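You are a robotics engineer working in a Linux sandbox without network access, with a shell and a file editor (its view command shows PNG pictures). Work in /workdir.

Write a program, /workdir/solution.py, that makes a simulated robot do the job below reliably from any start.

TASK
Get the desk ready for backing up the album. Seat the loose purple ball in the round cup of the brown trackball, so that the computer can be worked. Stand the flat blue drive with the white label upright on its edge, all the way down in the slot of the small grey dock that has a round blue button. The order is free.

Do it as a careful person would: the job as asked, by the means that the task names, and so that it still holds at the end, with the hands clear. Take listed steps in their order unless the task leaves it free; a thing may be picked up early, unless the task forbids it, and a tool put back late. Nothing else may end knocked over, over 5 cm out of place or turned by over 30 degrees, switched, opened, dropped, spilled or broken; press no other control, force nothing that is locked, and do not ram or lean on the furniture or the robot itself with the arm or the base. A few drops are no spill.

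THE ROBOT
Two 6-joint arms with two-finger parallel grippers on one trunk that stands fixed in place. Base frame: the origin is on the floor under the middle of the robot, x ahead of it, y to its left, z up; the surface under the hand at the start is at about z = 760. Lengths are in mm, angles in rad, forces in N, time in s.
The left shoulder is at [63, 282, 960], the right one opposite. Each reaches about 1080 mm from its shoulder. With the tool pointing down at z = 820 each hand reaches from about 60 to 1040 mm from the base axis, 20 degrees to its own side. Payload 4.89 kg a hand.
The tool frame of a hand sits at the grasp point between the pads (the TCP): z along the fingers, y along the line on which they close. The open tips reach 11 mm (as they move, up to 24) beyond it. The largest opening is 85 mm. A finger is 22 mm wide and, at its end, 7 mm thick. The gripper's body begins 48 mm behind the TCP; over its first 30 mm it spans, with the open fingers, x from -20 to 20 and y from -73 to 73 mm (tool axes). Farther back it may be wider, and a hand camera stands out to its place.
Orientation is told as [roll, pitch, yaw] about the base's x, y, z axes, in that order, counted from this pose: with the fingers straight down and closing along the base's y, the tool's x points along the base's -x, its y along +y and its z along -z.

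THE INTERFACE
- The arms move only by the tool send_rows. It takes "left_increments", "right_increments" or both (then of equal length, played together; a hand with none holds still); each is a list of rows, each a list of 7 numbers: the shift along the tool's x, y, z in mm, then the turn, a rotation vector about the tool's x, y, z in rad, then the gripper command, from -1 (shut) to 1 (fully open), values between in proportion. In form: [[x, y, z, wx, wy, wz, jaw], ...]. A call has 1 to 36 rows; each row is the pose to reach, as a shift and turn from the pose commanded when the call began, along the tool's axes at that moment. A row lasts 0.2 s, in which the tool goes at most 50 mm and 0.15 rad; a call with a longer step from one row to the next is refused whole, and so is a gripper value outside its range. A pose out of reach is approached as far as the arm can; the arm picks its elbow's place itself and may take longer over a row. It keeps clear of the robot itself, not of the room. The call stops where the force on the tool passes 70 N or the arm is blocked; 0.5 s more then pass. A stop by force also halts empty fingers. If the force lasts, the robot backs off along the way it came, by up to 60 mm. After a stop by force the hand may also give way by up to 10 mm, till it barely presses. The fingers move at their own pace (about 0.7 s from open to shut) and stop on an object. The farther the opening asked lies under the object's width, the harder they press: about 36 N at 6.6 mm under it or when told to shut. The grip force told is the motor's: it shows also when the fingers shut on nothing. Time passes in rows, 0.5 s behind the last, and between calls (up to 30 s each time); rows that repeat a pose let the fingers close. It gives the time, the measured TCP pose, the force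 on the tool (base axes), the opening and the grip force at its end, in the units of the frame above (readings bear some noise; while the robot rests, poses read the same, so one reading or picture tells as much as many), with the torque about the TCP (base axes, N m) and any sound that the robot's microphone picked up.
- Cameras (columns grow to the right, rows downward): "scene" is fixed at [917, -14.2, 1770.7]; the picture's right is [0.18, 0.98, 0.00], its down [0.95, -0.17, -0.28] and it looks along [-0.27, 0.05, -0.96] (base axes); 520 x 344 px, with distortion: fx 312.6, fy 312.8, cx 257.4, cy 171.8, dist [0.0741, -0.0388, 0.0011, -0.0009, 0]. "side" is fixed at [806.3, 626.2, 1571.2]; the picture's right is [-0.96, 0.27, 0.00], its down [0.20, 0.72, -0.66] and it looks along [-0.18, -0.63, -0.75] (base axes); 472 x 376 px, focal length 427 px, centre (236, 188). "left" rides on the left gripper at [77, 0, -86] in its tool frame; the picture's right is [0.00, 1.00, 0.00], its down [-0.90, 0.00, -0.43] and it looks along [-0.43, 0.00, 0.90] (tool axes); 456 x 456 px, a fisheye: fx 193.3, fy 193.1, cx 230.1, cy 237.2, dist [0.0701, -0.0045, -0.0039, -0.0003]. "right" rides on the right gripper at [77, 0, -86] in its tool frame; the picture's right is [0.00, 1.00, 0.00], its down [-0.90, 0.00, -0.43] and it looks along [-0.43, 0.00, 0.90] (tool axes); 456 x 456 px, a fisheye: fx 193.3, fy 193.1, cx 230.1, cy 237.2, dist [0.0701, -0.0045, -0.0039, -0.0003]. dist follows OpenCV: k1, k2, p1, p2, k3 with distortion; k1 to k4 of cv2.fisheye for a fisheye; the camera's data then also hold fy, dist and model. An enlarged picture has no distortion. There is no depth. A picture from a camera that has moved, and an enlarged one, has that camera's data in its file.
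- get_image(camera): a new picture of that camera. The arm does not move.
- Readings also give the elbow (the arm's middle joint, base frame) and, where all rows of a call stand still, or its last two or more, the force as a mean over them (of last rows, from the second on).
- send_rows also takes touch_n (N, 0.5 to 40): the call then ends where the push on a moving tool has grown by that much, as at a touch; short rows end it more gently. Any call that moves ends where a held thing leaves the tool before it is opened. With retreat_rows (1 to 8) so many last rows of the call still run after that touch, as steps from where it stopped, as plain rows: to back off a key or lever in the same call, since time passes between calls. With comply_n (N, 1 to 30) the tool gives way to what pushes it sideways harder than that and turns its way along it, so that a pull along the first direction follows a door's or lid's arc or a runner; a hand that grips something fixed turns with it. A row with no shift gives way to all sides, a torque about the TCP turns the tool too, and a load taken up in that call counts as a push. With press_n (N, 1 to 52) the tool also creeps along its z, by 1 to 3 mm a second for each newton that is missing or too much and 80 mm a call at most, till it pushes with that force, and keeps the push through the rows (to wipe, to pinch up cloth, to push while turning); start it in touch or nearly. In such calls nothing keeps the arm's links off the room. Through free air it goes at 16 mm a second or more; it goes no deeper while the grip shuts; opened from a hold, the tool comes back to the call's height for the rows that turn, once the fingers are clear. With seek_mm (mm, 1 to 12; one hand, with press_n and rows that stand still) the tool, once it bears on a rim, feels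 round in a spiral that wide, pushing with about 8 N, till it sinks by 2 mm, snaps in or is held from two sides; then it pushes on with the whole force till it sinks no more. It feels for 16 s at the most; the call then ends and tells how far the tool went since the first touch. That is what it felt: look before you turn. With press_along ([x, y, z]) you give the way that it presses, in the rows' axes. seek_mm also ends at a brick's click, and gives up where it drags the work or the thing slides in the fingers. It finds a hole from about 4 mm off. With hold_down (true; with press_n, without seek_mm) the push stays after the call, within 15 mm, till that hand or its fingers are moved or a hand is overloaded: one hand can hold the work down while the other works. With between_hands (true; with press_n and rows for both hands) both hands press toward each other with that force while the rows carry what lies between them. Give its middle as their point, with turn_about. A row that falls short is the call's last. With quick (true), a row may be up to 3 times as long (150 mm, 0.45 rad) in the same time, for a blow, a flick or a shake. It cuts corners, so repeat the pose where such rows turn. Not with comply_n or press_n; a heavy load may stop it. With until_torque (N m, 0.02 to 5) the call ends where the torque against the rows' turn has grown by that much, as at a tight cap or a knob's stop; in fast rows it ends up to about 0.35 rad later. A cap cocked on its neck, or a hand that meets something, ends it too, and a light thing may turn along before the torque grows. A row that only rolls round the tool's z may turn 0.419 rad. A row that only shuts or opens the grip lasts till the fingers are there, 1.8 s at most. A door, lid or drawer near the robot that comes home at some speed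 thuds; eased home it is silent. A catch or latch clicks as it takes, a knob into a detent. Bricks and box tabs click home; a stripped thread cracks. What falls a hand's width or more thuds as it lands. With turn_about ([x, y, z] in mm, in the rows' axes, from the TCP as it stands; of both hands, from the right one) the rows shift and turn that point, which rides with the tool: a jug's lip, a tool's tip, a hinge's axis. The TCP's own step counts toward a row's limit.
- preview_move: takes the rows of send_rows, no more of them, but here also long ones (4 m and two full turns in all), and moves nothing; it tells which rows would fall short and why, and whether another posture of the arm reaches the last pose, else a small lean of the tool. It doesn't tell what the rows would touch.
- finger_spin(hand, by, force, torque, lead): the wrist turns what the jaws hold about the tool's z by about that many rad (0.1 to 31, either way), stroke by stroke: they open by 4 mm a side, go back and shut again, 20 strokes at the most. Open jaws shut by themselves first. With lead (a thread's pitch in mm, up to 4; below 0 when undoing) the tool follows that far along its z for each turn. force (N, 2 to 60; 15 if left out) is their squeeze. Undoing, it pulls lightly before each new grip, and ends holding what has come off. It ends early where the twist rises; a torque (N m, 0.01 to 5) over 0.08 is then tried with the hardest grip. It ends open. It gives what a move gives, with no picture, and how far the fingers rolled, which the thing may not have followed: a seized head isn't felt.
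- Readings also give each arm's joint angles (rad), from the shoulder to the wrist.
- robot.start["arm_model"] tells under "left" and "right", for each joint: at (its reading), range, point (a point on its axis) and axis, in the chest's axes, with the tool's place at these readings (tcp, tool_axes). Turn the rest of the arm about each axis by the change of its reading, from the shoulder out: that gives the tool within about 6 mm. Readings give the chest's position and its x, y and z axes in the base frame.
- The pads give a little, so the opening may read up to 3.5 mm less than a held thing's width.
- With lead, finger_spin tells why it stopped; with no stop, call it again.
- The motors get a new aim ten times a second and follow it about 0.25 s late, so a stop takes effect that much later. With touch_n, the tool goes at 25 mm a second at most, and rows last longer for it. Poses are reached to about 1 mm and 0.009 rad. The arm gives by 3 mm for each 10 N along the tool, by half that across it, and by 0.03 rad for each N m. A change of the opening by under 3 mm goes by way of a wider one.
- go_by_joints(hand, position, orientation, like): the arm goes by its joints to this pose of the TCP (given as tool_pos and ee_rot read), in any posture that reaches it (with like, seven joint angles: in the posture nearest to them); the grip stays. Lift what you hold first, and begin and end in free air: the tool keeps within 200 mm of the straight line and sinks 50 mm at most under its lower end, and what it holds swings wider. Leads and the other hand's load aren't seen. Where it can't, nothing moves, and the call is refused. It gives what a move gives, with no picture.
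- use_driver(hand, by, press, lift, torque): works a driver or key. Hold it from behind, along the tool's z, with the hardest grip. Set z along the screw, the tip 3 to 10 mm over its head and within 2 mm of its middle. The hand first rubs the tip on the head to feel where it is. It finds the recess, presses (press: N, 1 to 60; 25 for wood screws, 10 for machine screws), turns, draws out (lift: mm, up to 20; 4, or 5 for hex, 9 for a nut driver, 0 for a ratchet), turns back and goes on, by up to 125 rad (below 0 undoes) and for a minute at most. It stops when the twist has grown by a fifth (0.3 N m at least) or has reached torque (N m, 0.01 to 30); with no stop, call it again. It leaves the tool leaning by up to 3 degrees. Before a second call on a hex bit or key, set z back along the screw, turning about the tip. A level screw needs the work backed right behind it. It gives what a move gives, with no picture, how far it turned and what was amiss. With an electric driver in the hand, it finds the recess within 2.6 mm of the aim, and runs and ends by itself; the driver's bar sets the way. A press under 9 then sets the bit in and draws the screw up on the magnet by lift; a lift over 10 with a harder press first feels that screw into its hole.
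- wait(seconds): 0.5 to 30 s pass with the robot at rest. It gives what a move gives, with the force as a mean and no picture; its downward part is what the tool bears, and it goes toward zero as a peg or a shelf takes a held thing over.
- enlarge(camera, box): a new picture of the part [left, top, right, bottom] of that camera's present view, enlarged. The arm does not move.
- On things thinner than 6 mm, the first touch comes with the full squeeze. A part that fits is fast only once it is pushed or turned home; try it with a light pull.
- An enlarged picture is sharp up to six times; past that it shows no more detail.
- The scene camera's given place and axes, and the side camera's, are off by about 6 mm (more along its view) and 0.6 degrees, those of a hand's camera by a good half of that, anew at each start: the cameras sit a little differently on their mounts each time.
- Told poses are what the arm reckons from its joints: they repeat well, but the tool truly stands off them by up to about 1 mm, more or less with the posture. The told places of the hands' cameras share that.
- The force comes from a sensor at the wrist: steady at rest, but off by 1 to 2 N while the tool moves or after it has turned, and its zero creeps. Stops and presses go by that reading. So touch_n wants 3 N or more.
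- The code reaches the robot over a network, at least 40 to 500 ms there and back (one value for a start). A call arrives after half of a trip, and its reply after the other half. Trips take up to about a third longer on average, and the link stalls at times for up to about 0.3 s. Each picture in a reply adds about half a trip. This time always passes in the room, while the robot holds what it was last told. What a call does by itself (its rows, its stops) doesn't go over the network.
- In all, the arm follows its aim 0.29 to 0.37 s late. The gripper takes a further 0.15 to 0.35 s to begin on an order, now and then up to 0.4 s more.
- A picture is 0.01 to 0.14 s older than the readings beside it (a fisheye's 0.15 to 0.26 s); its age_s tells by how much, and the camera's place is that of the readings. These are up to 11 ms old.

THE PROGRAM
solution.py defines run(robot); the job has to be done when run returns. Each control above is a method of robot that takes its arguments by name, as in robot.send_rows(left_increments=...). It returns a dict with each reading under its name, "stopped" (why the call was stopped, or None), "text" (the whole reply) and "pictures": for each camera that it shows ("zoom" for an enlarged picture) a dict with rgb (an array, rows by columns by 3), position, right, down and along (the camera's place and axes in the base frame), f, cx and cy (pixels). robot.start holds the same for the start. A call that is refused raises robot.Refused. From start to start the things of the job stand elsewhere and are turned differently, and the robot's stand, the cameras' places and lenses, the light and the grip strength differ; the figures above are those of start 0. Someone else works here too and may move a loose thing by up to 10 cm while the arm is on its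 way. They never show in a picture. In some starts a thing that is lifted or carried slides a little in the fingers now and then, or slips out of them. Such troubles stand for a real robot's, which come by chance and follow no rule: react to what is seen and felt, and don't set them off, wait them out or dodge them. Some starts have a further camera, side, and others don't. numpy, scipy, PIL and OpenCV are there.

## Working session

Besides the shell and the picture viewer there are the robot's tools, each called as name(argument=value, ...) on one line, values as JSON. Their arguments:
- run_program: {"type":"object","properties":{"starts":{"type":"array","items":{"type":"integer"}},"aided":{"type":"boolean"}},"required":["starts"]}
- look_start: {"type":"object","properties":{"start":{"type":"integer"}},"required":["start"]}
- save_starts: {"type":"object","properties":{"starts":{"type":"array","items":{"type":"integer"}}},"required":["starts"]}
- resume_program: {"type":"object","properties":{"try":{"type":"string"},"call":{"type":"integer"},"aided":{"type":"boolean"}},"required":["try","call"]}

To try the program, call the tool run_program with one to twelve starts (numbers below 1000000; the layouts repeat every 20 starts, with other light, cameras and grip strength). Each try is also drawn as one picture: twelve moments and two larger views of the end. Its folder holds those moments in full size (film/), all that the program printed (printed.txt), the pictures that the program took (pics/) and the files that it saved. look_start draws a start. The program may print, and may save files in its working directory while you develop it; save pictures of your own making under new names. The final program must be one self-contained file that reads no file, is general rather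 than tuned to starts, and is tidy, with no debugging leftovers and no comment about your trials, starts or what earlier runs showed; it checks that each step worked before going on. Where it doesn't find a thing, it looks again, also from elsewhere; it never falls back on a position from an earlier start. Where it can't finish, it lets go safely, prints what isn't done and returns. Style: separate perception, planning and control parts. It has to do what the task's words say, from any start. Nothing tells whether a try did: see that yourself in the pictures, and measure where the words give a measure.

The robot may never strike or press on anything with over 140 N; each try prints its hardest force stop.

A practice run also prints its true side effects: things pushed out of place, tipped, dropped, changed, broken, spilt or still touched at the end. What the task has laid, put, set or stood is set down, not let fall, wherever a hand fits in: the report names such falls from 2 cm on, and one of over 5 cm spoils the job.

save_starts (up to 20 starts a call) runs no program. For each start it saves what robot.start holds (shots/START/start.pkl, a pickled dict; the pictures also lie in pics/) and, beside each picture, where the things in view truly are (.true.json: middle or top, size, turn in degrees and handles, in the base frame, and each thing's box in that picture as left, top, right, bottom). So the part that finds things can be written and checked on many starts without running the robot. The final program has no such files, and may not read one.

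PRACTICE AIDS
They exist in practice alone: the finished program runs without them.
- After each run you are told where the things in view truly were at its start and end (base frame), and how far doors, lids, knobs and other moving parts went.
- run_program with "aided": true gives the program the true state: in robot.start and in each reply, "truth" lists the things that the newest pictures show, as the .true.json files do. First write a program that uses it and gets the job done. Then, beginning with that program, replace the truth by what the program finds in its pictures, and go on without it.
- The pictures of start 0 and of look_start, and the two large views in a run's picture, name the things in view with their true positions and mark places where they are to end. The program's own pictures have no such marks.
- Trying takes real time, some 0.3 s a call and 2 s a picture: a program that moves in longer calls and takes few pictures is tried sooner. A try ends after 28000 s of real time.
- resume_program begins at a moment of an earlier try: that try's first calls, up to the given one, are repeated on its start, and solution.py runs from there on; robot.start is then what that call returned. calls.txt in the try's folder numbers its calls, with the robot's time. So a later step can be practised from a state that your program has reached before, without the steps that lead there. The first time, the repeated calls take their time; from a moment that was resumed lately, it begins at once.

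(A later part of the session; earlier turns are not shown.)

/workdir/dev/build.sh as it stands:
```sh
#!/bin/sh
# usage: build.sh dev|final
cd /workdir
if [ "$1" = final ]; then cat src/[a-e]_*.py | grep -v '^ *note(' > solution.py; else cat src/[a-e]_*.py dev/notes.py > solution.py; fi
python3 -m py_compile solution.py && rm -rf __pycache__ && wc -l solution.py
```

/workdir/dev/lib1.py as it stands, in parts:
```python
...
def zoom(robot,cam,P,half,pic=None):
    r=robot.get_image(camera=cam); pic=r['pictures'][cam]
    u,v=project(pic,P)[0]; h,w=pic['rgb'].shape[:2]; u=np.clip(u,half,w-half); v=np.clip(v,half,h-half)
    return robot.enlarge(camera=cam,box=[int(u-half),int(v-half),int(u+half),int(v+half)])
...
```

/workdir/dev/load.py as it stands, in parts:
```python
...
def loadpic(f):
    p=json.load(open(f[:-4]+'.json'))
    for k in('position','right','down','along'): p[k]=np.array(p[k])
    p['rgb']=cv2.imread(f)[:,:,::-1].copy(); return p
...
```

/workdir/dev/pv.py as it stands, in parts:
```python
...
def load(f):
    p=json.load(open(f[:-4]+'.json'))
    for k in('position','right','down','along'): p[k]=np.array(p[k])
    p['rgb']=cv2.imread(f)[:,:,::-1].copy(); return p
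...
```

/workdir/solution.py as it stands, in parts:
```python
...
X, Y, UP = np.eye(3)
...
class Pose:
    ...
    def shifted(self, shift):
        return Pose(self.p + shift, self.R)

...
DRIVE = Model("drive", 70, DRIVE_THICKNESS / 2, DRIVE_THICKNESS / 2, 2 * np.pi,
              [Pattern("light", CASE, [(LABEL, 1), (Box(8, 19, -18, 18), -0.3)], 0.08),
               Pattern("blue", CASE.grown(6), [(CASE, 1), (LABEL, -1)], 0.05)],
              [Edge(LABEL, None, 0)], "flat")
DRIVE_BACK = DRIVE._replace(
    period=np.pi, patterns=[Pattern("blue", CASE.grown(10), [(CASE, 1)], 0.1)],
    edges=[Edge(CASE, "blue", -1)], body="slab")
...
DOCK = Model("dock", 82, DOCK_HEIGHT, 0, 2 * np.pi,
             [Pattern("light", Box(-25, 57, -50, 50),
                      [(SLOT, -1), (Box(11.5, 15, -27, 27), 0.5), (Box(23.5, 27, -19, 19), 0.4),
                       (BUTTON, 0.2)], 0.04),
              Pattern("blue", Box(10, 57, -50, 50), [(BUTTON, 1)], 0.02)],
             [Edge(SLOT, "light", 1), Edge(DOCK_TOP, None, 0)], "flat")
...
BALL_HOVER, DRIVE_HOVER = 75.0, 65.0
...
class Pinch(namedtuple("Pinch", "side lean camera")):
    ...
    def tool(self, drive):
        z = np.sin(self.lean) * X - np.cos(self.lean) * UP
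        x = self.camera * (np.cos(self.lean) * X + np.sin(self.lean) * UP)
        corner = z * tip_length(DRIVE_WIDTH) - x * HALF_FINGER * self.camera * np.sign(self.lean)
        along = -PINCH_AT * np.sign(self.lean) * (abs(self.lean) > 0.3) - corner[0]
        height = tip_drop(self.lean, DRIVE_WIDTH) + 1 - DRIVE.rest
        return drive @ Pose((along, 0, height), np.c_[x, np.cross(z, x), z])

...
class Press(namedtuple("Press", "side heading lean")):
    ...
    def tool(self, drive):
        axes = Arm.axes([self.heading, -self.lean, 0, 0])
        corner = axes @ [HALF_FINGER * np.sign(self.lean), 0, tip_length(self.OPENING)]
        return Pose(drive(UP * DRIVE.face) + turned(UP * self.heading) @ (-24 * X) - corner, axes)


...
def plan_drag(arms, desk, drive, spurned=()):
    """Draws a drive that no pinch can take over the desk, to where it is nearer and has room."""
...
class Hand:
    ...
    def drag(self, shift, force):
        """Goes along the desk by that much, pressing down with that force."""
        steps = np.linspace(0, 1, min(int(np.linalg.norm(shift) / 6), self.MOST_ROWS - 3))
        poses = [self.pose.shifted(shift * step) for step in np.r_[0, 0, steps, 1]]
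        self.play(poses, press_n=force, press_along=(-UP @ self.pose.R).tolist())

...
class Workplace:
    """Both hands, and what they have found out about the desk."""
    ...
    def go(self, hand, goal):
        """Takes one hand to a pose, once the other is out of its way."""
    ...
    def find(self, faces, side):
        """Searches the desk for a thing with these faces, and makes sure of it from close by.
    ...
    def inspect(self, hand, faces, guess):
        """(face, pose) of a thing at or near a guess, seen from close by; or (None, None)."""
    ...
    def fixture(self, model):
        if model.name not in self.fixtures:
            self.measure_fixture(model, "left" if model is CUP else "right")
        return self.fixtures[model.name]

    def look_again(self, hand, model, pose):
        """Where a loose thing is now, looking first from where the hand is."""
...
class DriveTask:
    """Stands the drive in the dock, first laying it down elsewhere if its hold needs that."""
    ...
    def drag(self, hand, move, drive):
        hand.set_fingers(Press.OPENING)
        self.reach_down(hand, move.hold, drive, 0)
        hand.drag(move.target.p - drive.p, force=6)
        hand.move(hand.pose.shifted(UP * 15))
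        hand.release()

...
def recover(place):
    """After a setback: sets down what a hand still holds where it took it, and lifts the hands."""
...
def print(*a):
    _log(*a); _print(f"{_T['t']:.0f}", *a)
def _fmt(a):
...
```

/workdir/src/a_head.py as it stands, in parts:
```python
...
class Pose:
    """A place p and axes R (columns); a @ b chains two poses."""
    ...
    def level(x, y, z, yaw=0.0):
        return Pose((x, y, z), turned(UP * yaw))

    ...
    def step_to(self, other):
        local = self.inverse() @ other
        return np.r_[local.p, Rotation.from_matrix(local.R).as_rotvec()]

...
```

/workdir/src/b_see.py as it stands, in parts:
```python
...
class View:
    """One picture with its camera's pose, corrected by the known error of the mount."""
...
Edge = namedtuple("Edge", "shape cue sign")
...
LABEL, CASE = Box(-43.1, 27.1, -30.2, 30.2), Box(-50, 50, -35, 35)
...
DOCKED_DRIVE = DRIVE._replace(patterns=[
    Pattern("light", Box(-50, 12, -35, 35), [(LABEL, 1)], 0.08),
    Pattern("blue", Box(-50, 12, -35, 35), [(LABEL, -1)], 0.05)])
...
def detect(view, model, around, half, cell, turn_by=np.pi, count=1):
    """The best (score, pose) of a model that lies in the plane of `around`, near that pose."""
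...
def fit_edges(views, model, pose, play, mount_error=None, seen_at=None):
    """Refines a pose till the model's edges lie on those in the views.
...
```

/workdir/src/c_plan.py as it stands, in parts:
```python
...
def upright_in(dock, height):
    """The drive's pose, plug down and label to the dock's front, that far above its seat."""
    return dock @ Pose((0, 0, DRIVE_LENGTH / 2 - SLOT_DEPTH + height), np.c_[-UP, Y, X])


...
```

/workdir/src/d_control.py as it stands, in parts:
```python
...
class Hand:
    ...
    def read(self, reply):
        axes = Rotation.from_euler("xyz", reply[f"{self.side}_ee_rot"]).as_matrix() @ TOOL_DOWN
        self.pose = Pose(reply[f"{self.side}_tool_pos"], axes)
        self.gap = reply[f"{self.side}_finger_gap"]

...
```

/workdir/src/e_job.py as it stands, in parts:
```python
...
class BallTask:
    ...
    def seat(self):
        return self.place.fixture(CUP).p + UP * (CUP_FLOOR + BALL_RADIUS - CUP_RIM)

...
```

```bash
cd /workdir && for s in 10 12 13 15; do echo == $s; grep -B14 -A10 'inserted' runs/011_start$s/log.txt | cut -c1-220; done; ls runs/011_start10 runs/011_start10/film; cat runs/011_start10/printed.txt | tail -20
```

```text
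== 10
408 fit drive flat 0.78 1.00 <[706.5 186.3 764.9] yaw 132.8> 0.25
408 held [ 0.11  0.2   0.06 -0.   -0.   -0.  ]
   . 412.2 r n5 {'touch_n': 10} [722.2 169.2 813.9] err 0.3 0.007 gap 70.0 f [0.2, 0.5, -0.8]  
   . 430.6 r n28 {'touch_n': 10} [ 907.7 -159.5  911.7] err 1.8 0.006 gap 70.0 f [1.8, -0.2, -1.5]  
   = truth [(' ball', [903.0, 305.0, 795.0], -20.0, 1), ('drive', [917.0, -160.0, 884.0], -90.0, 76)]
431 fit drive flat 0.75 1.00 <[ 917.  -159.5  884.8] yaw 178.7> 75.91
431 held [ 0.48  0.2  -1.28  0.    0.06 -0.  ]
431 still there dock 0.83 [-0.43 -0.13  0.26]
   . 434.0 r n6  [ 900.2 -159.2  892.1] err 0.6 0.005 gap 70.0 f [2.0, 0.2, -0.6]  
   = truth [(' ball', [903.0, 305.0, 795.0], -20.0, 1), ('drive', [916.0, -160.0, 868.0], -90.0, 90)]
434 fit drive flat 0.82 1.00 <[ 915.8 -159.1  868.1] yaw -106.2> 89.93
434 held [ 0.14 -0.28  0.02 -0.01 -0.   -0.  ]
434 still there dock 0.86 [-0.73 -0.09  0.35]
   . 438.9 r n13 {'touch_n': 4.0} [ 900.7 -158.9  847.5] err 4.4 0.001 gap 70.0 f [0.8, 0.1, 0.9] stopped in row 13 (right hand): the force on the tool changed by as much as was asked; the commanded pose now  
439 inserted 0.52
   . 440.4 r n2 {'touch_n': 10} [ 900.3 -158.9  847.3] err 6.3 0.008 gap 70.0 f [-1.7, -0.6, 9.6]  
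440 pushed 0.43
   . 442.3 r n4  [ 900.4 -158.9  847.3] err 2.0 0.000 gap 70.0 f [-0.2, -0.4, 6.6]  
   . 444.7 r n1  [ 900.3 -158.9  847.3] err 0.1 0.000 gap 85.1 f [-0.4, -0.3, -0.2]  
   . 447.0 r n6  [ 850.1 -159.2  891.1] err 4.6 0.009 gap 85.1 f [0.2, -0.6, -0.6]  
   . 448.9 r n4  [ 853.  -159.6  907.4] err 0.9 0.004 gap 85.1 f [-0.1, -0.7, 0.1]  
   = truth [(' ball', [903.0, 305.0, 795.0], -20.0, 1), ('drive', [917.0, -160.0, 823.0], -90.0, 90)]
449 drive seated 0.87 0.95 [-1.87 -0.74 -2.15  0.    0.09  0.  ]
   . 451.9 r n5  [ 852.8 -159.7  939.2] err 0.8 0.000 gap 85.1 f [-0.3, 0.0, -0.1]  
   . 457.2 r n21  [ 400.1 -280.4 1061.4] err 1.5 0.003 gap 85.1 f [0.5, -1.3, -1.0]  
== 12
353 held [ 0.06  0.22  0.26  0.02 -0.01 -0.  ]
   . 355.1 r n4 {'touch_n': 10} [847.8 -52.4 800.9] err 0.8 0.005 gap 70.0 f [0.7, 0.4, -1.8]  
   . 366.6 r n28 {'touch_n': 10} [ 858.1 -260.1  915.2] err 0.6 0.003 gap 70.0 f [2.6, -1.7, -2.8]  
   = truth [(' ball', [853.0, 205.0, 795.0], -60.0, 2), ('drive', [866.0, -260.0, 881.0], -90.0, 76)]
367 fit drive flat 0.69 1.00 <[ 866.5 -260.3  881.2] yaw 179.2> 75.87
367 held [ 5.58 -0.19 -3.54 -0.01  0.07 -0.  ]
367 still there dock 0.87 [-0.4  -0.08  0.18]
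   . 369.0 r n6  [ 849.6 -260.   898.7] err 0.3 0.004 gap 70.0 f [3.4, -2.4, -2.7]  
   = truth [(' ball', [853.0, 205.0, 795.0], -60.0, 2), ('drive', [866.0, -260.0, 868.0], -89.0, 91)]
369 fit drive flat 0.77 1.00 <[ 865.6 -260.3  867.7] yaw -161.5> 89.80
369 held [ 0.11  0.23  0.5  -0.02 -0.01 -0.  ]
369 still there dock 0.88 [-0.69 -0.06  0.16]
   . 371.0 r n4  [ 850.3 -259.9  898.6] err 0.6 0.007 gap 70.0 f [3.6, -2.3, -2.6]  
   . 374.4 r n13 {'touch_n': 4.0} [ 850.5 -259.7  854.1] err 4.5 0.003 gap 70.0 f [0.2, -0.3, 0.8] stopped in row 13 (right hand): the force on the tool changed by as much as was asked; the commanded pose now  
374 inserted 0.16
   . 375.8 r n2 {'touch_n': 10} [ 850.3 -259.8  854. ] err 6.1 0.006 gap 70.0 f [0.3, -0.2, 0.5] stopped in row 2 (right hand): the force on the tool changed by as much as was asked; the commanded pose now l 
376 pushed 0.14
   . 377.3 r n4  [ 850.3 -259.7  856.1] err 0.1 0.000 gap 70.0 f [-0.3, -0.3, -1.1]  
   . 378.5 r n1  [ 850.3 -259.7  856.2] err 0.1 0.000 gap 85.2 f [-0.5, -0.5, -0.6]  
   . 380.4 r n6  [ 803.7 -259.5  907.6] err 0.7 0.004 gap 85.2 f [-0.6, 0.0, -1.1]  
   . 381.9 r n4  [ 802.3 -259.4  906.4] err 0.6 0.003 gap 85.2 f [-0.1, -0.4, -0.3]  
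   = truth [(' ball', [853.0, 205.0, 795.0], -60.0, 2), ('drive', [867.0, -260.0, 823.0], -90.0, 90)]
382 drive seated 0.86 0.87 [ 0.74  0.15  0.7  -0.01 -0.1  -0.01]
   . 383.9 r n5  [ 801.9 -259.4  940.5] err 0.6 0.002 gap 85.2 f [0.1, -0.3, -0.8]  
   . 388.4 r n19  [ 399.7 -278.8 1057.7] err 2.6 0.003 gap 85.2 f [-0.7, 1.3, 0.4]  
== 13
   . 208.8 r n4  [831.5 -21.6 780.2] err 0.3 0.002 gap 85.1 f [0.0, -0.1, 0.2]  
   . 211.3 r n1  [831.5 -21.7 780.5] err 0.3 0.001 gap 70.0 f [-0.1, 0.1, 0.3]  
   = truth [(' ball', [853.0, 255.0, 795.0], -27.0, 4), ('drive', [841.0, 2.0, 765.0], 159.0, 0)]
211 fit drive flat 0.79 1.00 <[839.4   1.4 765.2] yaw 69.4> 0.38
211 held [ 0.7   0.47  0.17 -0.   -0.01 -0.  ]
   . 213.9 r n4 {'touch_n': 10} [830.7 -20.7 800.8] err 0.7 0.004 gap 70.0 f [0.5, -0.4, -1.0]  
   . 220.4 r n21 {'touch_n': 10} [ 852.8 -108.5  876.2] err 1.0 0.004 gap 70.0 f [-2.5, -0.7, -0.5]  
   . 226.9 r n21 {'touch_n': 10} [ 857.9 -210.2  914.8] err 1.0 0.009 gap 70.0 f [-2.7, -2.0, -2.0]  
   = truth [(' ball', [853.0, 255.0, 795.0], -27.0, 4), ('drive', [866.0, -211.0, 886.0], -90.0, 73)]
227 fit drive flat 0.75 1.00 <[ 864.2 -210.3  886.2] yaw 179.7> 72.21
227 held [ 1.06 -0.41  0.88  0.   -0.01 -0.  ]
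227 still there dock 0.87 [-0.61 -0.18 -0.07]
   . 230.0 r n7  [ 850.  -209.3  893.1] err 0.3 0.002 gap 70.0 f [-2.3, -2.7, -1.1]  
   . 233.7 r n13 {'touch_n': 4.0} [ 850.1 -209.5  847.8] err 3.7 0.000 gap 70.0 f [0.8, 0.0, 0.4] stopped in row 13 (right hand): the force on the tool changed by as much as was asked; the commanded pose now  
234 inserted -0.42
   . 235.3 r n2 {'touch_n': 10} [ 849.7 -209.5  847.7] err 5.9 0.007 gap 70.0 f [0.3, -0.1, 1.1] stopped in row 2 (right hand): the force on the tool changed by as much as was asked; the commanded pose now l 
235 pushed -0.42
   . 237.1 r n4  [ 849.7 -209.3  849.4] err 0.4 0.010 gap 70.0 f [-0.1, 0.1, -1.0]  
   . 238.7 r n1  [ 849.7 -209.3  849.4] err 0.0 0.000 gap 85.1 f [0.1, 0.0, -0.3]  
   . 240.8 r n6  [ 799.4 -209.   897.9] err 0.3 0.000 gap 85.1 f [-0.5, 0.2, 0.2]  
   . 242.6 r n4  [ 801.4 -210.5  906.6] err 0.6 0.003 gap 85.1 f [-0.3, 0.1, -0.1]  
   = truth [(' ball', [853.0, 255.0, 795.0], -27.0, 4), ('drive', [866.0, -210.0, 823.0], -90.0, 90)]
243 drive seated 0.88 0.85 [ 0.47 -0.04 -0.48  0.    0.    0.  ]
   . 245.2 r n5  [ 801.2 -210.5  940.4] err 0.4 0.000 gap 85.1 f [-0.5, 0.4, -0.9]  
   . 249.9 r n19  [ 400.7 -279.9 1060. ] err 0.7 0.003 gap 85.1 f [-2.0, 0.5, 0.4]  
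== 15
   . 451.7 r n4  [811.6   5.6 780.2] err 0.4 0.003 gap 84.8 f [1.0, 0.1, -0.7]  
   . 453.9 r n1  [811.5   5.5 780.2] err 0.1 0.002 gap 69.9 f [0.9, 0.6, -0.8]  
   = truth [(' ball', [803.0, 255.0, 795.0], 145.0, 0), ('drive', [811.0, 30.0, 765.0], -178.0, 0)]
454 fit drive flat 0.72 1.00 <[810.5  29.8 765.4] yaw 92.0> 0.41
454 held [ 0.39 -0.21  0.63  0.   -0.01 -0.  ]
   . 456.9 r n4 {'touch_n': 10} [811.1   6.6 800.8] err 0.9 0.010 gap 69.9 f [-0.2, -0.2, -2.0]  
   . 469.3 r n33 {'touch_n': 10} [ 808.1 -209.6  915.5] err 1.0 0.003 gap 69.9 f [1.4, -0.9, -2.4]  
   = truth [(' ball', [803.0, 255.0, 795.0], 145.0, 0), ('drive', [815.0, -210.0, 887.0], -90.0, 73)]
469 fit drive flat 0.75 1.00 <[ 814.6 -209.9  887.5] yaw -178.8> 72.03
469 held [ 0.44  0.1   0.26 -0.01 -0.    0.  ]
469 still there dock 0.83 [-0.48 -0.11  0.25]
   . 472.8 r n7  [ 800.7 -209.7  891.9] err 0.8 0.006 gap 69.9 f [2.0, -1.1, -2.2]  
   . 474.6 r n4  [ 800.9 -209.7  892.8] err 0.1 0.006 gap 69.9 f [2.2, -2.5, -2.0]  
   . 478.4 r n13 {'touch_n': 4.0} [ 801.3 -209.7  847.9] err 4.1 0.002 gap 69.9 f [-0.5, 0.6, 0.3] stopped in row 13 (right hand): the force on the tool changed by as much as was asked; the commanded pose now  
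478 inserted 0.31
   . 480.1 r n2 {'touch_n': 10} [ 801.  -209.6  847.9] err 6.3 0.000 gap 69.9 f [0.1, 0.6, 0.6] stopped in row 2 (right hand): the force on the tool changed by as much as was asked; the commanded pose now l 
480 pushed 0.31
   . 482.0 r n4  [ 801.  -209.6  849.2] err 0.7 0.002 gap 69.9 f [-0.1, 0.4, -1.7]  
   . 483.8 r n1  [ 801.1 -209.6  849.3] err 0.1 0.000 gap 85.3 f [-0.4, 0.3, -0.3]  
   . 486.1 r n6  [ 750.4 -209.8  898.2] err 0.6 0.000 gap 85.3 f [-0.1, 0.1, -0.1]  
   . 487.9 r n4  [ 752.6 -209.6  906.9] err 0.7 0.002 gap 85.3 f [-0.3, -0.2, 0.1]  
   = truth [(' ball', [803.0, 255.0, 795.0], 145.0, 0), ('drive', [817.0, -210.0, 823.0], -90.0, 90)]
488 drive seated 0.84 0.96 [-1.55 -0.43 -2.5  -0.    0.09 -0.  ]
   . 490.9 r n5  [ 752.5 -209.9  939.4] err 0.7 0.002 gap 85.3 f [-0.3, 0.5, -1.1]  
   . 495.5 r n18  [ 399.8 -279.5 1060.6] err 0.8 0.003 gap 85.3 f [0.2, 1.6, -0.7]  
runs/011_start10:
calls.txt
film
film.png
log.txt
pics
printed.txt
solution.py

runs/011_start10/film:
00_0s.png
01_22s.png
02_45s.png
03_66s.png
04_94s.png
05_122s.png
06_162s.png
07_207s.png
08_260s.png
09_312s.png
10_374s.png
11_472s.png
239 Setback: the fingers shut to 0 mm instead of 70 mm.
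353 Setback: what the right hand held has slipped out.
472 Done: the ball and the drive are seated.
```

```bash
cd /workdir && cat > dev/x_drag.py <<'EOF'


def run(robot):
    place = Workplace(robot); task = DriveTask(place)
    dock = place.fixture(DOCK)
    face, drive = place.find([DRIVE, DRIVE_BACK], "right")
    arms = {side: hand.arm for side, hand in place.hands.items()}
    for k in range(2):
        move = plan_drag(arms, place.desk, drive)
        print("plan", _fmt(drive), _fmt(move))
        if move.kind is None: return
        hand = place.hands[move.hold.side]
        place.go(hand, move.hold.tool(drive).shifted(UP * DRIVE_HOVER))
        drive = place.look_again(hand, face, drive)
        try:
            task.drag(hand, move, drive)
        except Setback as s:
            print(s); recover(place)
        hand.move(hand.pose.shifted(UP * DRIVE_HOVER))
        face, drive = place.inspect(hand, [DRIVE, DRIVE_BACK], move.target)
        print("after", _fmt(drive))
        if drive is None: return
EOF
dev/build.sh dev && cat dev/x_drag.py >> solution.py
```

```text
1439 solution.py
```

run_program(starts=[10,13], aided=true)

```text
start 10: the program ran to its end; ended at 129 s after 42 calls; force stops 0; side effects: none; picture: runs/012_start10/film.png
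truly, at the start (base frame, mm): trackball ball middle [567.0, 365.0, 787.0], turned -12.0 degrees; trackball cup top [903.0, 305.0, 768.0], turned -90.0 degrees; backup drive middle [986.0, 65.0, 765.0], turned -94.0 degrees; drive dock bay top [916.0, -160.0, 773.0], turned -90.0 degrees; tape play key middle [558.0, -172.0, 810.0], slid to -0.0 (shut 0.0, open 3.0); tape rewind key middle [558.0, -128.0, 810.0], slid to -0.0 (shut 0.0, open 3.0); tape stop key middle [558.0, -216.0, 810.0], slid to -0.0 (shut 0.0, open 3.0); tape eject key middle [601.0, -224.0, 815.0], turned to -0.0 degrees (shut 0.0, open 12.0); cassette lid middle [652.0, -172.0, 815.0], turned to 0.3 degrees (shut 0.0, open 100.0); cassette player middle [662.0, -172.0, 787.0], turned -90.0 degrees; cassette middle [590.0, 20.0, 766.0], turned -83.0 degrees; cassette middle [710.0, 10.0, 766.0], turned -102.0 degrees; copy button middle [874.0, -132.0, 808.0], slid to -0.0 (shut 0.0, open 2.0); drive dock middle [900.0, -160.0, 783.0], turned -90.0 degrees; main click button middle [857.0, 333.0, 776.0], slid to -0.0 (shut 0.0, open 1.0); menu click button middle [860.0, 271.0, 776.0], slid to -0.0 (shut 0.0, open 1.0)
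truly, at the end (base frame, mm): trackball ball middle [567.0, 365.0, 787.0], turned -12.0 degrees; trackball cup top [903.0, 305.0, 768.0], turned -90.0 degrees; backup drive middle [807.0, 139.0, 765.0], turned -94.0 degrees; drive dock bay top [916.0, -160.0, 773.0], turned -90.0 degrees; menu click button middle [860.0, 271.0, 776.0], slid to -0.0 (shut 0.0, open 1.0); cassette middle [710.0, 10.0, 766.0], turned -102.0 degrees; trackball middle [898.0, 302.0, 776.0], turned -88.0 degrees; main click button middle [857.0, 333.0, 776.0], slid to -0.0 (shut 0.0, open 1.0); copy button middle [874.0, -132.0, 808.0], slid to -0.0 (shut 0.0, open 2.0); tape stop key middle [558.0, -216.0, 810.0], slid to -0.0 (shut 0.0, open 3.0); cassette middle [590.0, 20.0, 766.0], turned -83.0 degrees; tape play key middle [558.0, -172.0, 810.0], slid to -0.0 (shut 0.0, open 3.0); tape eject key middle [601.0, -224.0, 815.0], turned to -0.0 degrees (shut 0.0, open 12.0); drive dock middle [900.0, -160.0, 783.0], turned -90.0 degrees; tape rewind key middle [558.0, -128.0, 810.0], slid to -0.0 (shut 0.0, open 3.0); highest c key middle [1052.0, 394.0, 817.0], turned to -0.0 degrees (shut 0.0, open 3.0)
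truly, parts that move: tape play key slides from 0 (shut) to 3 (open) mm: -0 at the start, -0 to -0 on the way, -0 at the end; tape rewind key slides from 0 (shut) to 3 (open) mm: -0 at the start, -0 to -0 on the way, -0 at the end; tape stop key slides from 0 (shut) to 3 (open) mm: -0 at the start, -0 to -0 on the way, -0 at the end; tape eject key turns from 0 (shut) to 12 (open) degrees: -0 at the start, -0 to -0 on the way, -0 at the end; cassette lid turns from 0 (shut) to 100 (open) degrees: 0.3 at the start, 0.3 to 0.3 on the way, 0.3 at the end; copy button slides from 0 (shut) to 2 (open) mm: -0 at the start, -0 to -0 on the way, -0 at the end; main click button slides from 0 (shut) to 1 (open) mm: -0 at the start, -0 to -0 on the way, -0 at the end; menu click button slides from 0 (shut) to 1 (open) mm: -0 at the start, -0 to -0 on the way, -0 at the end
60 plan <[985.6  66.  764.8] yaw 175.7> drag(Press(left 23) room 12 to <[856.2 119.6 764.8] yaw 175.7>)
101 after <[856.  120.5 764.8] yaw 175.6>
101 plan <[856.  120.5 764.8] yaw 175.6> drag(Press(left 0) room 12 to <[809.8 139.6 764.8] yaw 175.6>)
128 after <[811.1 139.4 764.8] yaw 175.7>

start 13: the program ran to its end; ended at 122 s after 43 calls; force stops 0; side effects: none; picture: runs/012_start13/film.png
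truly, at the start (base frame, mm): trackball ball middle [512.0, 360.0, 787.0], turned -15.0 degrees; trackball cup top [853.0, 255.0, 768.0], turned -90.0 degrees; backup drive middle [985.0, -109.0, 765.0], turned 159.0 degrees; drive dock bay top [866.0, -210.0, 773.0], turned -90.0 degrees; cassette lid middle [602.0, -222.0, 815.0], turned to 0.3 degrees (shut 0.0, open 100.0); tape eject key middle [551.0, -274.0, 815.0], turned to -0.0 degrees (shut 0.0, open 12.0); cassette player middle [612.0, -222.0, 787.0], turned -90.0 degrees; tape stop key middle [508.0, -266.0, 810.0], slid to -0.0 (shut 0.0, open 3.0); tape play key middle [508.0, -222.0, 810.0], slid to -0.0 (shut 0.0, open 3.0); tape rewind key middle [508.0, -178.0, 810.0], slid to -0.0 (shut 0.0, open 3.0); drive dock middle [850.0, -210.0, 783.0], turned -90.0 degrees; main click button middle [807.0, 283.0, 776.0], slid to -0.0 (shut 0.0, open 1.0); player lead middle [853.0, -297.0, 766.0]; menu click button middle [810.0, 221.0, 776.0], slid to -0.0 (shut 0.0, open 1.0); cassette middle [660.0, -40.0, 766.0], turned -102.0 degrees; trackball middle [848.0, 252.0, 776.0], turned -88.0 degrees
truly, at the end (base frame, mm): trackball ball middle [512.0, 360.0, 787.0], turned -15.0 degrees; trackball cup top [853.0, 255.0, 768.0], turned -90.0 degrees; backup drive middle [854.0, -6.0, 765.0], turned 159.0 degrees; drive dock bay top [866.0, -210.0, 773.0], turned -90.0 degrees; drive dock middle [850.0, -210.0, 783.0], turned -90.0 degrees; cassette middle [660.0, -40.0, 766.0], turned -102.0 degrees; menu click button middle [810.0, 221.0, 776.0], slid to -0.0 (shut 0.0, open 1.0); tape stop key middle [508.0, -266.0, 810.0], slid to -0.0 (shut 0.0, open 3.0); tape play key middle [508.0,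 -222.0, 810.0], slid to -0.0 (shut 0.0, open 3.0); trackball middle [848.0, 252.0, 776.0], turned -88.0 degrees; tape eject key middle [551.0, -274.0, 815.0], turned to -0.0 degrees (shut 0.0, open 12.0); dock lead middle [945.0, -247.0, 767.0]; tape rewind key middle [508.0, -178.0, 810.0], slid to -0.0 (shut 0.0, open 3.0); main click button middle [807.0, 283.0, 776.0], slid to -0.0 (shut 0.0, open 1.0); player lead middle [853.0, -297.0, 766.0]; cassette lid middle [602.0, -222.0, 815.0], turned to 0.3 degrees (shut 0.0, open 100.0)
truly, parts that move: cassette lid turns from 0 (shut) to 100 (open) degrees: 0.3 at the start, 0.3 to 0.3 on the way, 0.3 at the end; tape eject key turns from 0 (shut) to 12 (open) degrees: -0 at the start, -0 to -0 on the way, -0 at the end; tape stop key slides from 0 (shut) to 3 (open) mm: -0 at the start, -0 to -0 on the way, -0 at the end; tape play key slides from 0 (shut) to 3 (open) mm: -0 at the start, -0 to -0 on the way, -0 at the end; tape rewind key slides from 0 (shut) to 3 (open) mm: -0 at the start, -0 to -0 on the way, -0 at the end; main click button slides from 0 (shut) to 1 (open) mm: -0 at the start, -0 to -0 on the way, -0 at the end; menu click button slides from 0 (shut) to 1 (open) mm: -0 at the start, -0 to -0 on the way, -0 at the end; right rack power switch turns from -12 (shut) to 12 (open) degrees: 12 at the start, 12 to 12 on the way, 12 at the end
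59 plan <[ 983.2 -108.9  764.8] yaw 69.1> drag(Press(right 11) room 11 to <[853.9 -55.3 764.8] yaw 69.1>)
84 after <[854.  -56.1 764.8] yaw 69.1>
84 plan <[854.  -56.1 764.8] yaw 69.1> drag(Press(left 0) room 12 to <[854.   -6.1 764.8] yaw 69.1>)
122 after <[855.1  -7.2 764.8] yaw 69.2>
```

View /workdir/runs/011_start15/film.png

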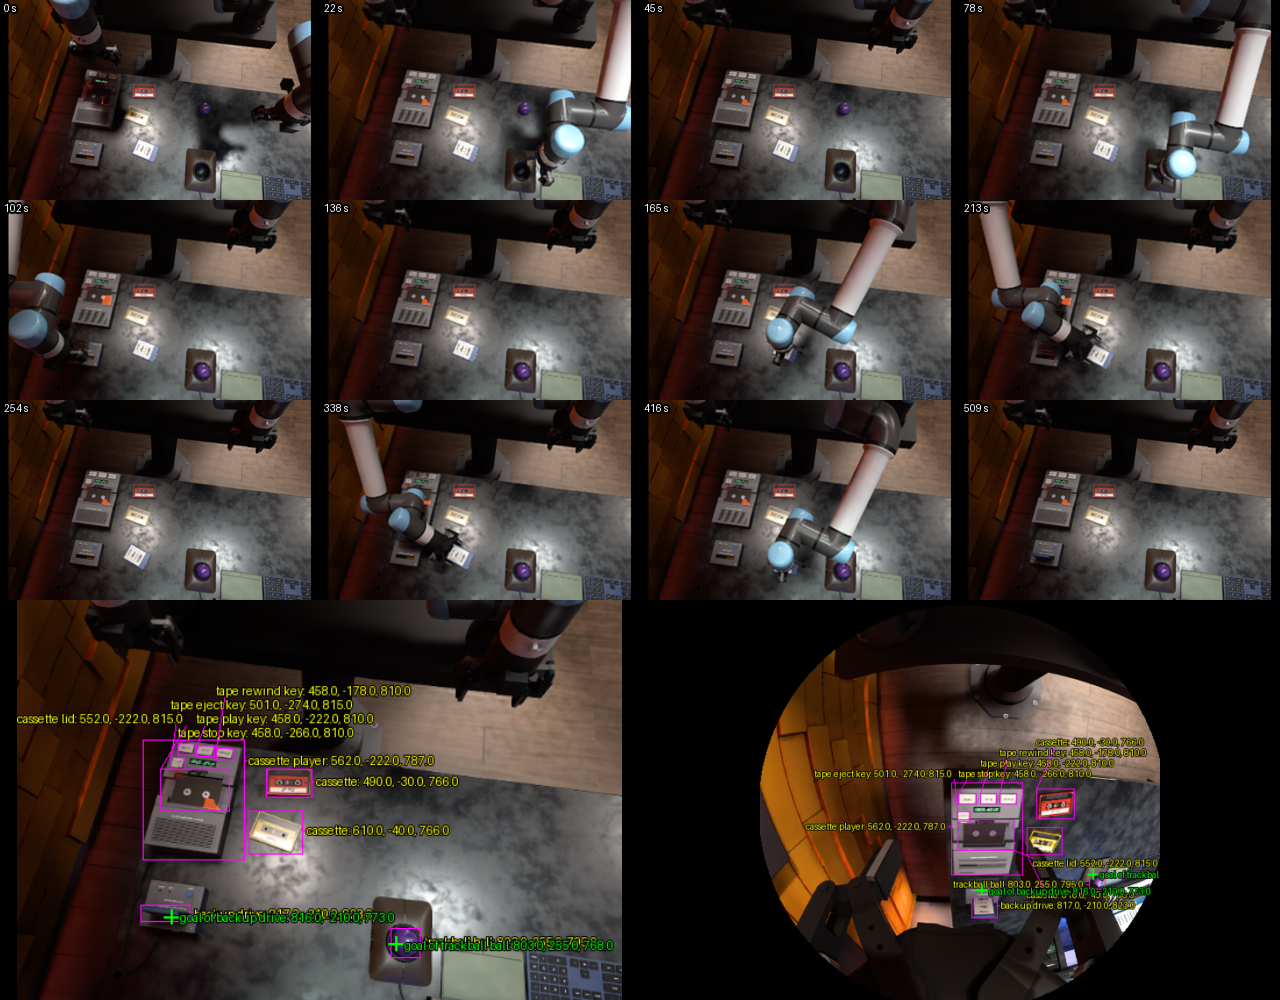

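```bash
cd /workdir && cat dev/t_cue.py dev/load.py dev/t_plan.py; ls runs/011_start10/pics | tail -8; tail -12 runs/011_start10/calls.txt | cut -c1-150
```

```text
exec(open('/workdir/dev/load.py').read())
import re,ast
rows=[]
for d in sorted(glob.glob('runs/00[67]_*')):
    try: L=open(d+'/log.txt').read().split('\n')
    except: continue
    zs=sorted(glob.glob(d+'/pics/*zoom.png')); k=-1
    for i,l in enumerate(L):
        if l.startswith('   = truth'):
            k+=1
            m=re.search(r'fit drive ([\d.]+) ([\d.]+) <\[(.*?)\] yaw (.*?)> (.*)',L[i+1])
            T={t[0]:t for t in ast.literal_eval(l[11:])}
            if m and 'drive' in T and T['drive'][3]==0 and T['drive'][1][2]<767:
                g=np.array(m[3].split(),float); t=T['drive']
                if np.linalg.norm(g-t[1])<25: rows.append((zs[k],Pose.level(*t[1][:2],764.75,np.radians(t[2]-90))))
print(len(rows))
for f,g in rows:
    v=View(loadpic(f)); line=f[5:].replace('/pics','')[:-9].ljust(18)
    s,q0=detect(v,DRIVE,g,14,1.5,0.05)[0]; line+=f'{s:.2f} '
    for e in (Edge(LABEL,'light',-1),Edge(LABEL,'blue',1),Edge(LABEL,None,0)):
        m=DRIVE._replace(edges=[e]); q=q0
        for _ in range(2): r=fit_edges([v],m,q,(5,5,10,.2,.2,.1)); q=r.pose
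        line+=f'| {r.support:.2f} {np.round(g.step_to(q)[:3],1)} t{np.degrees(np.arccos(q.R[2,2])):.1f}'.ljust(36)
    print(line)
import glob,pickle,json,time,sys
exec(''.join(open(f).read() for f in sorted(glob.glob('/workdir/src/[a-e]_*.py'))))
np.set_printoptions(precision=2,suppress=True,linewidth=200)
def true_poses(things):
    T={t['name']:t for t in things}; o={}
    if 'backup drive' in T: t=T['backup drive']; o['drive']=Pose.level(*t['centre'][:2],764.75,np.radians(t['yaw']-90))
    if 'drive dock bay' in T: o['dock']=Pose.level(*T['drive dock bay']['top'][:2],806,np.pi)
    if 'trackball cup' in T: o['cup']=Pose.level(*T['trackball cup']['top'][:2],791)
    if 'trackball ball' in T: o['ball']=Pose.level(*T['trackball ball']['centre'][:2],787.5)
    return o
def dyaw(a,b): return np.degrees((a.yaw-b.yaw+np.pi)%(2*np.pi)-np.pi)
def loadpic(f):
    p=json.load(open(f[:-4]+'.json'))
    for k in('position','right','down','along'): p[k]=np.array(p[k])
    p['rgb']=cv2.imread(f)[:,:,::-1].copy(); return p
def note(*a): pass
exec(open('/workdir/dev/load.py').read())
from multiprocessing import Pool
alld={s:true_poses([t for g in glob.glob(f'shots/{s}/pics/*.true.json') for t in json.load(open(g))['things']]) for s in range(20)}
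envs={}
for f in sorted(glob.glob('runs/004_*/data.pkl'))+[10]:
    if f==10: d={'start':pickle.load(open('shots/10/start.pkl','rb')),'scene':loadpic(sorted(glob.glob('runs/007_start10/pics/*scene.png'))[1])}; T=alld[10]
    else: d=pickle.load(open(f,'rb')); T=true_poses(d['start']['truth'])
    v=View(d['scene'])
    sh=(T['dock'].p-detect(v,DOCK,T['dock'],50,3)[0][1].p)*(1,1,0); v=View(d['scene'],np.r_[sh@v.told.R,0,0,0])
    seen={m.name:detect(v,m,T[m.name],50,3)[0][1] for m in(DRIVE,BALL)}
    desk=DeskMap(v)
    for n in seen: desk.erase(seen[n],MARKED_BY[n]); desk.erase(T[n],MARKED_BY[n])
    desk.erase(T['dock'],DOCK_TOP.grown(22)); desk.add(T['dock'],DOCK_TOP.grown(3),48); desk.add(T['cup'],Disc(0,0,55),62)
    arms={s:Arm(d['start'],s) for s in('left','right')}
    for s in range(20):
        if s not in envs and np.allclose(alld[s]['dock'].p,T['dock'].p): envs[s]=(arms,desk,T['dock'])
def chain(a):
    s,face,drive=a; face=(DRIVE,DRIVE_BACK)[face]; arms,desk,dock=envs[s]
    line=f'{s} {face.body} {drive.p[:2].round()} {np.degrees(drive.yaw):.0f}:'; t0=time.time()
    for k in range(6):
        m=plan_next_move(arms,desk,dock,face,drive,[])
        if m.kind is None: line+=' NONE'; break
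        line+=f' [{m.kind} {m.hold.side[0]} {np.degrees(m.hold.lean):.0f} c{getattr(m.hold,"camera","")} r{m.room:.0f}'
        if m.kind=='dock':
            g=m.hold.grip(); line+=' lifts '+','.join(f'{lowest_corner(q@g):.0f}' for q in samples(m.path,4))
            line+=']'; break
        line+=f' {m.target.p[:2].round()} {np.degrees(m.target.yaw):.0f}]'; drive=m.target
        if m.kind=='flip': face=DRIVE
    else: line+=' LOOP'
    return line+f' {time.time()-t0:.1f}s'
if __name__=='__main__':
    mode=sys.argv[1]; rng=np.random.default_rng(0); jobs=[]
    for s in sorted(envs):
        d=alld[s]['drive']
        if mode=='start': jobs.append((s,0,d))
        if mode=='back': jobs.append((s,1,d))
        if mode=='moved':
            for k in range(int(sys.argv[2])):
                while True:
                    a=rng.uniform(0,6.28); q=Pose.level(*(d.p+rng.uniform(50,100)*np.array([np.cos(a),np.sin(a),0])),rng.uniform(-3.14,3.14))
                    if envs[s][1].bare_round(*q(DRIVE_BALLS[:,:3]))>9: break
                jobs.append((s,0,q))
    with Pool(2) as p:
        for l in p.imap(chain,jobs): print(l)
171_zoom.json
171_zoom.png
173_zoom.json
173_zoom.png
180_zoom.json
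180_zoom.png
185_zoom.json
185_zoom.png
141 440.4 s send_rows
142 442.3 s send_rows
143 444.7 s send_rows
144 447.0 s send_rows
145 448.9 s send_rows
146 449.3 s enlarge
147 451.9 s send_rows
148 457.2 s send_rows
149 462.9 s send_rows
150 463.4 s enlarge
151 465.8 s send_rows
152 471.5 s send_rows
```

```bash
cd /workdir && cat > dev/t_dock.py <<'EOF'
exec(open('/workdir/dev/load.py').read())
import re,ast
class OpenBox(Box):
    def border(self):
        points, outward = super().border()
        return points[outward[:, 0] < 1], outward[outward[:, 0] < 1]
M2=DOCKED_DRIVE._replace(edges=[Edge(OpenBox(LABEL.x0,14,LABEL.y0,LABEL.y1),None,0)])
for d in sorted(glob.glob('runs/011_*')):
    L=open(d+'/log.txt').read().split('\n')
    zs=sorted(glob.glob(d+'/pics/*zoom.png')); k=-1
    for i,l in enumerate(L):
        if l.startswith('   = truth'): k+=1; tr=l
        m=re.search(r'fixture dock [\d.]+ <\[(.*?)\] yaw (.*?)> \[(.*)\]',l)
        if m: dock=Pose.level(*np.array(m[1].split(),float),np.radians(float(m[2]))); me=np.array(m[3].split(),float)
        if 'drive seated' in l:
            me[3:]=0
            v=View(loadpic(zs[k]),me); seat=upright_in(dock,0); line=d[5:]
            for M in (DOCKED_DRIVE,M2):
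                score,pose=detect(v,M,seat,24,1.5,0.1)[0]
                fit=fit_edges([v],M,pose,(5,2,1.5,.03,.05,.03))
                line+=f' | {score:.2f} {fit.support:.2f} {seat.step_to(fit.pose)}'
            print(line)
EOF
python3 dev/t_dock.py
```

```text
011_start10 | 0.21 0.41 [  8.83 -23.71  -0.38  -0.03  -0.04  -0.03] | 0.21 0.40 [  8.45 -23.12  -0.54  -0.    -0.01  -0.02]
011_start10 | 0.21 0.38 [  9.83 -23.81  -0.93   0.02  -0.04  -0.03] | 0.21 0.43 [  8.41 -22.72   0.29  -0.01  -0.    -0.03]
011_start10 | 0.88 0.95 [-1.86 -1.03 -2.1   0.    0.09  0.  ] | 0.88 1.00 [-0.53 -1.07 -0.73 -0.   -0.    0.  ]
011_start11 | 0.86 0.88 [ 0.39  1.    0.49 -0.01 -0.08  0.  ] | 0.86 1.00 [-0.31  1.01 -0.96  0.   -0.    0.  ]
011_start12 | 0.26 0.42 [ 23.61 -22.98   0.59   0.02   0.02  -0.1 ] | 0.26 0.54 [ 23.27 -23.83   0.09   0.02   0.04  -0.11]
011_start12 | 0.26 0.44 [ 25.52 -24.42  -1.59  -0.     0.01  -0.1 ] | 0.26 0.56 [ 25.4  -24.49  -1.31   0.02  -0.    -0.11]
011_start12 | 0.86 0.87 [ 0.49 -0.04 -1.03  0.    0.   -0.  ] | 0.86 1.00 [ 0.62 -0.05 -0.86 -0.   -0.01 -0.  ]
011_start13 | 0.88 0.89 [ 2.31 -0.26  1.55 -0.01 -0.09 -0.  ] | 0.88 1.00 [ 1.48 -0.24  0.02  0.   -0.01 -0.  ]
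011_start14 | 0.30 0.47 [  5.79 -22.41   0.81   0.     0.05  -0.04] | 0.30 0.56 [  6.12 -21.93   1.5   -0.02   0.02  -0.06]
011_start14 | 0.89 0.94 [-0.96  0.12 -1.39  0.    0.1   0.  ] | 0.89 1.00 [ 0.45  0.06  0.11 -0.   -0.    0.  ]
011_start15 | 0.25 0.43 [  9.94 -24.28   0.32   0.03  -0.05  -0.04] | 0.25 0.51 [  8.95 -23.9    0.54   0.     0.    -0.05]
011_start15 | 0.25 0.47 [ 10.   -23.14   0.21  -0.    -0.04  -0.07] | 0.25 0.49 [  8.75 -23.27   1.07  -0.01   0.03  -0.06]
011_start15 | 0.86 0.86 [ 0.92 -0.68  0.87 -0.02 -0.09 -0.01] | 0.86 1.00 [ 0.16 -0.61 -1.02  0.   -0.   -0.  ]
```

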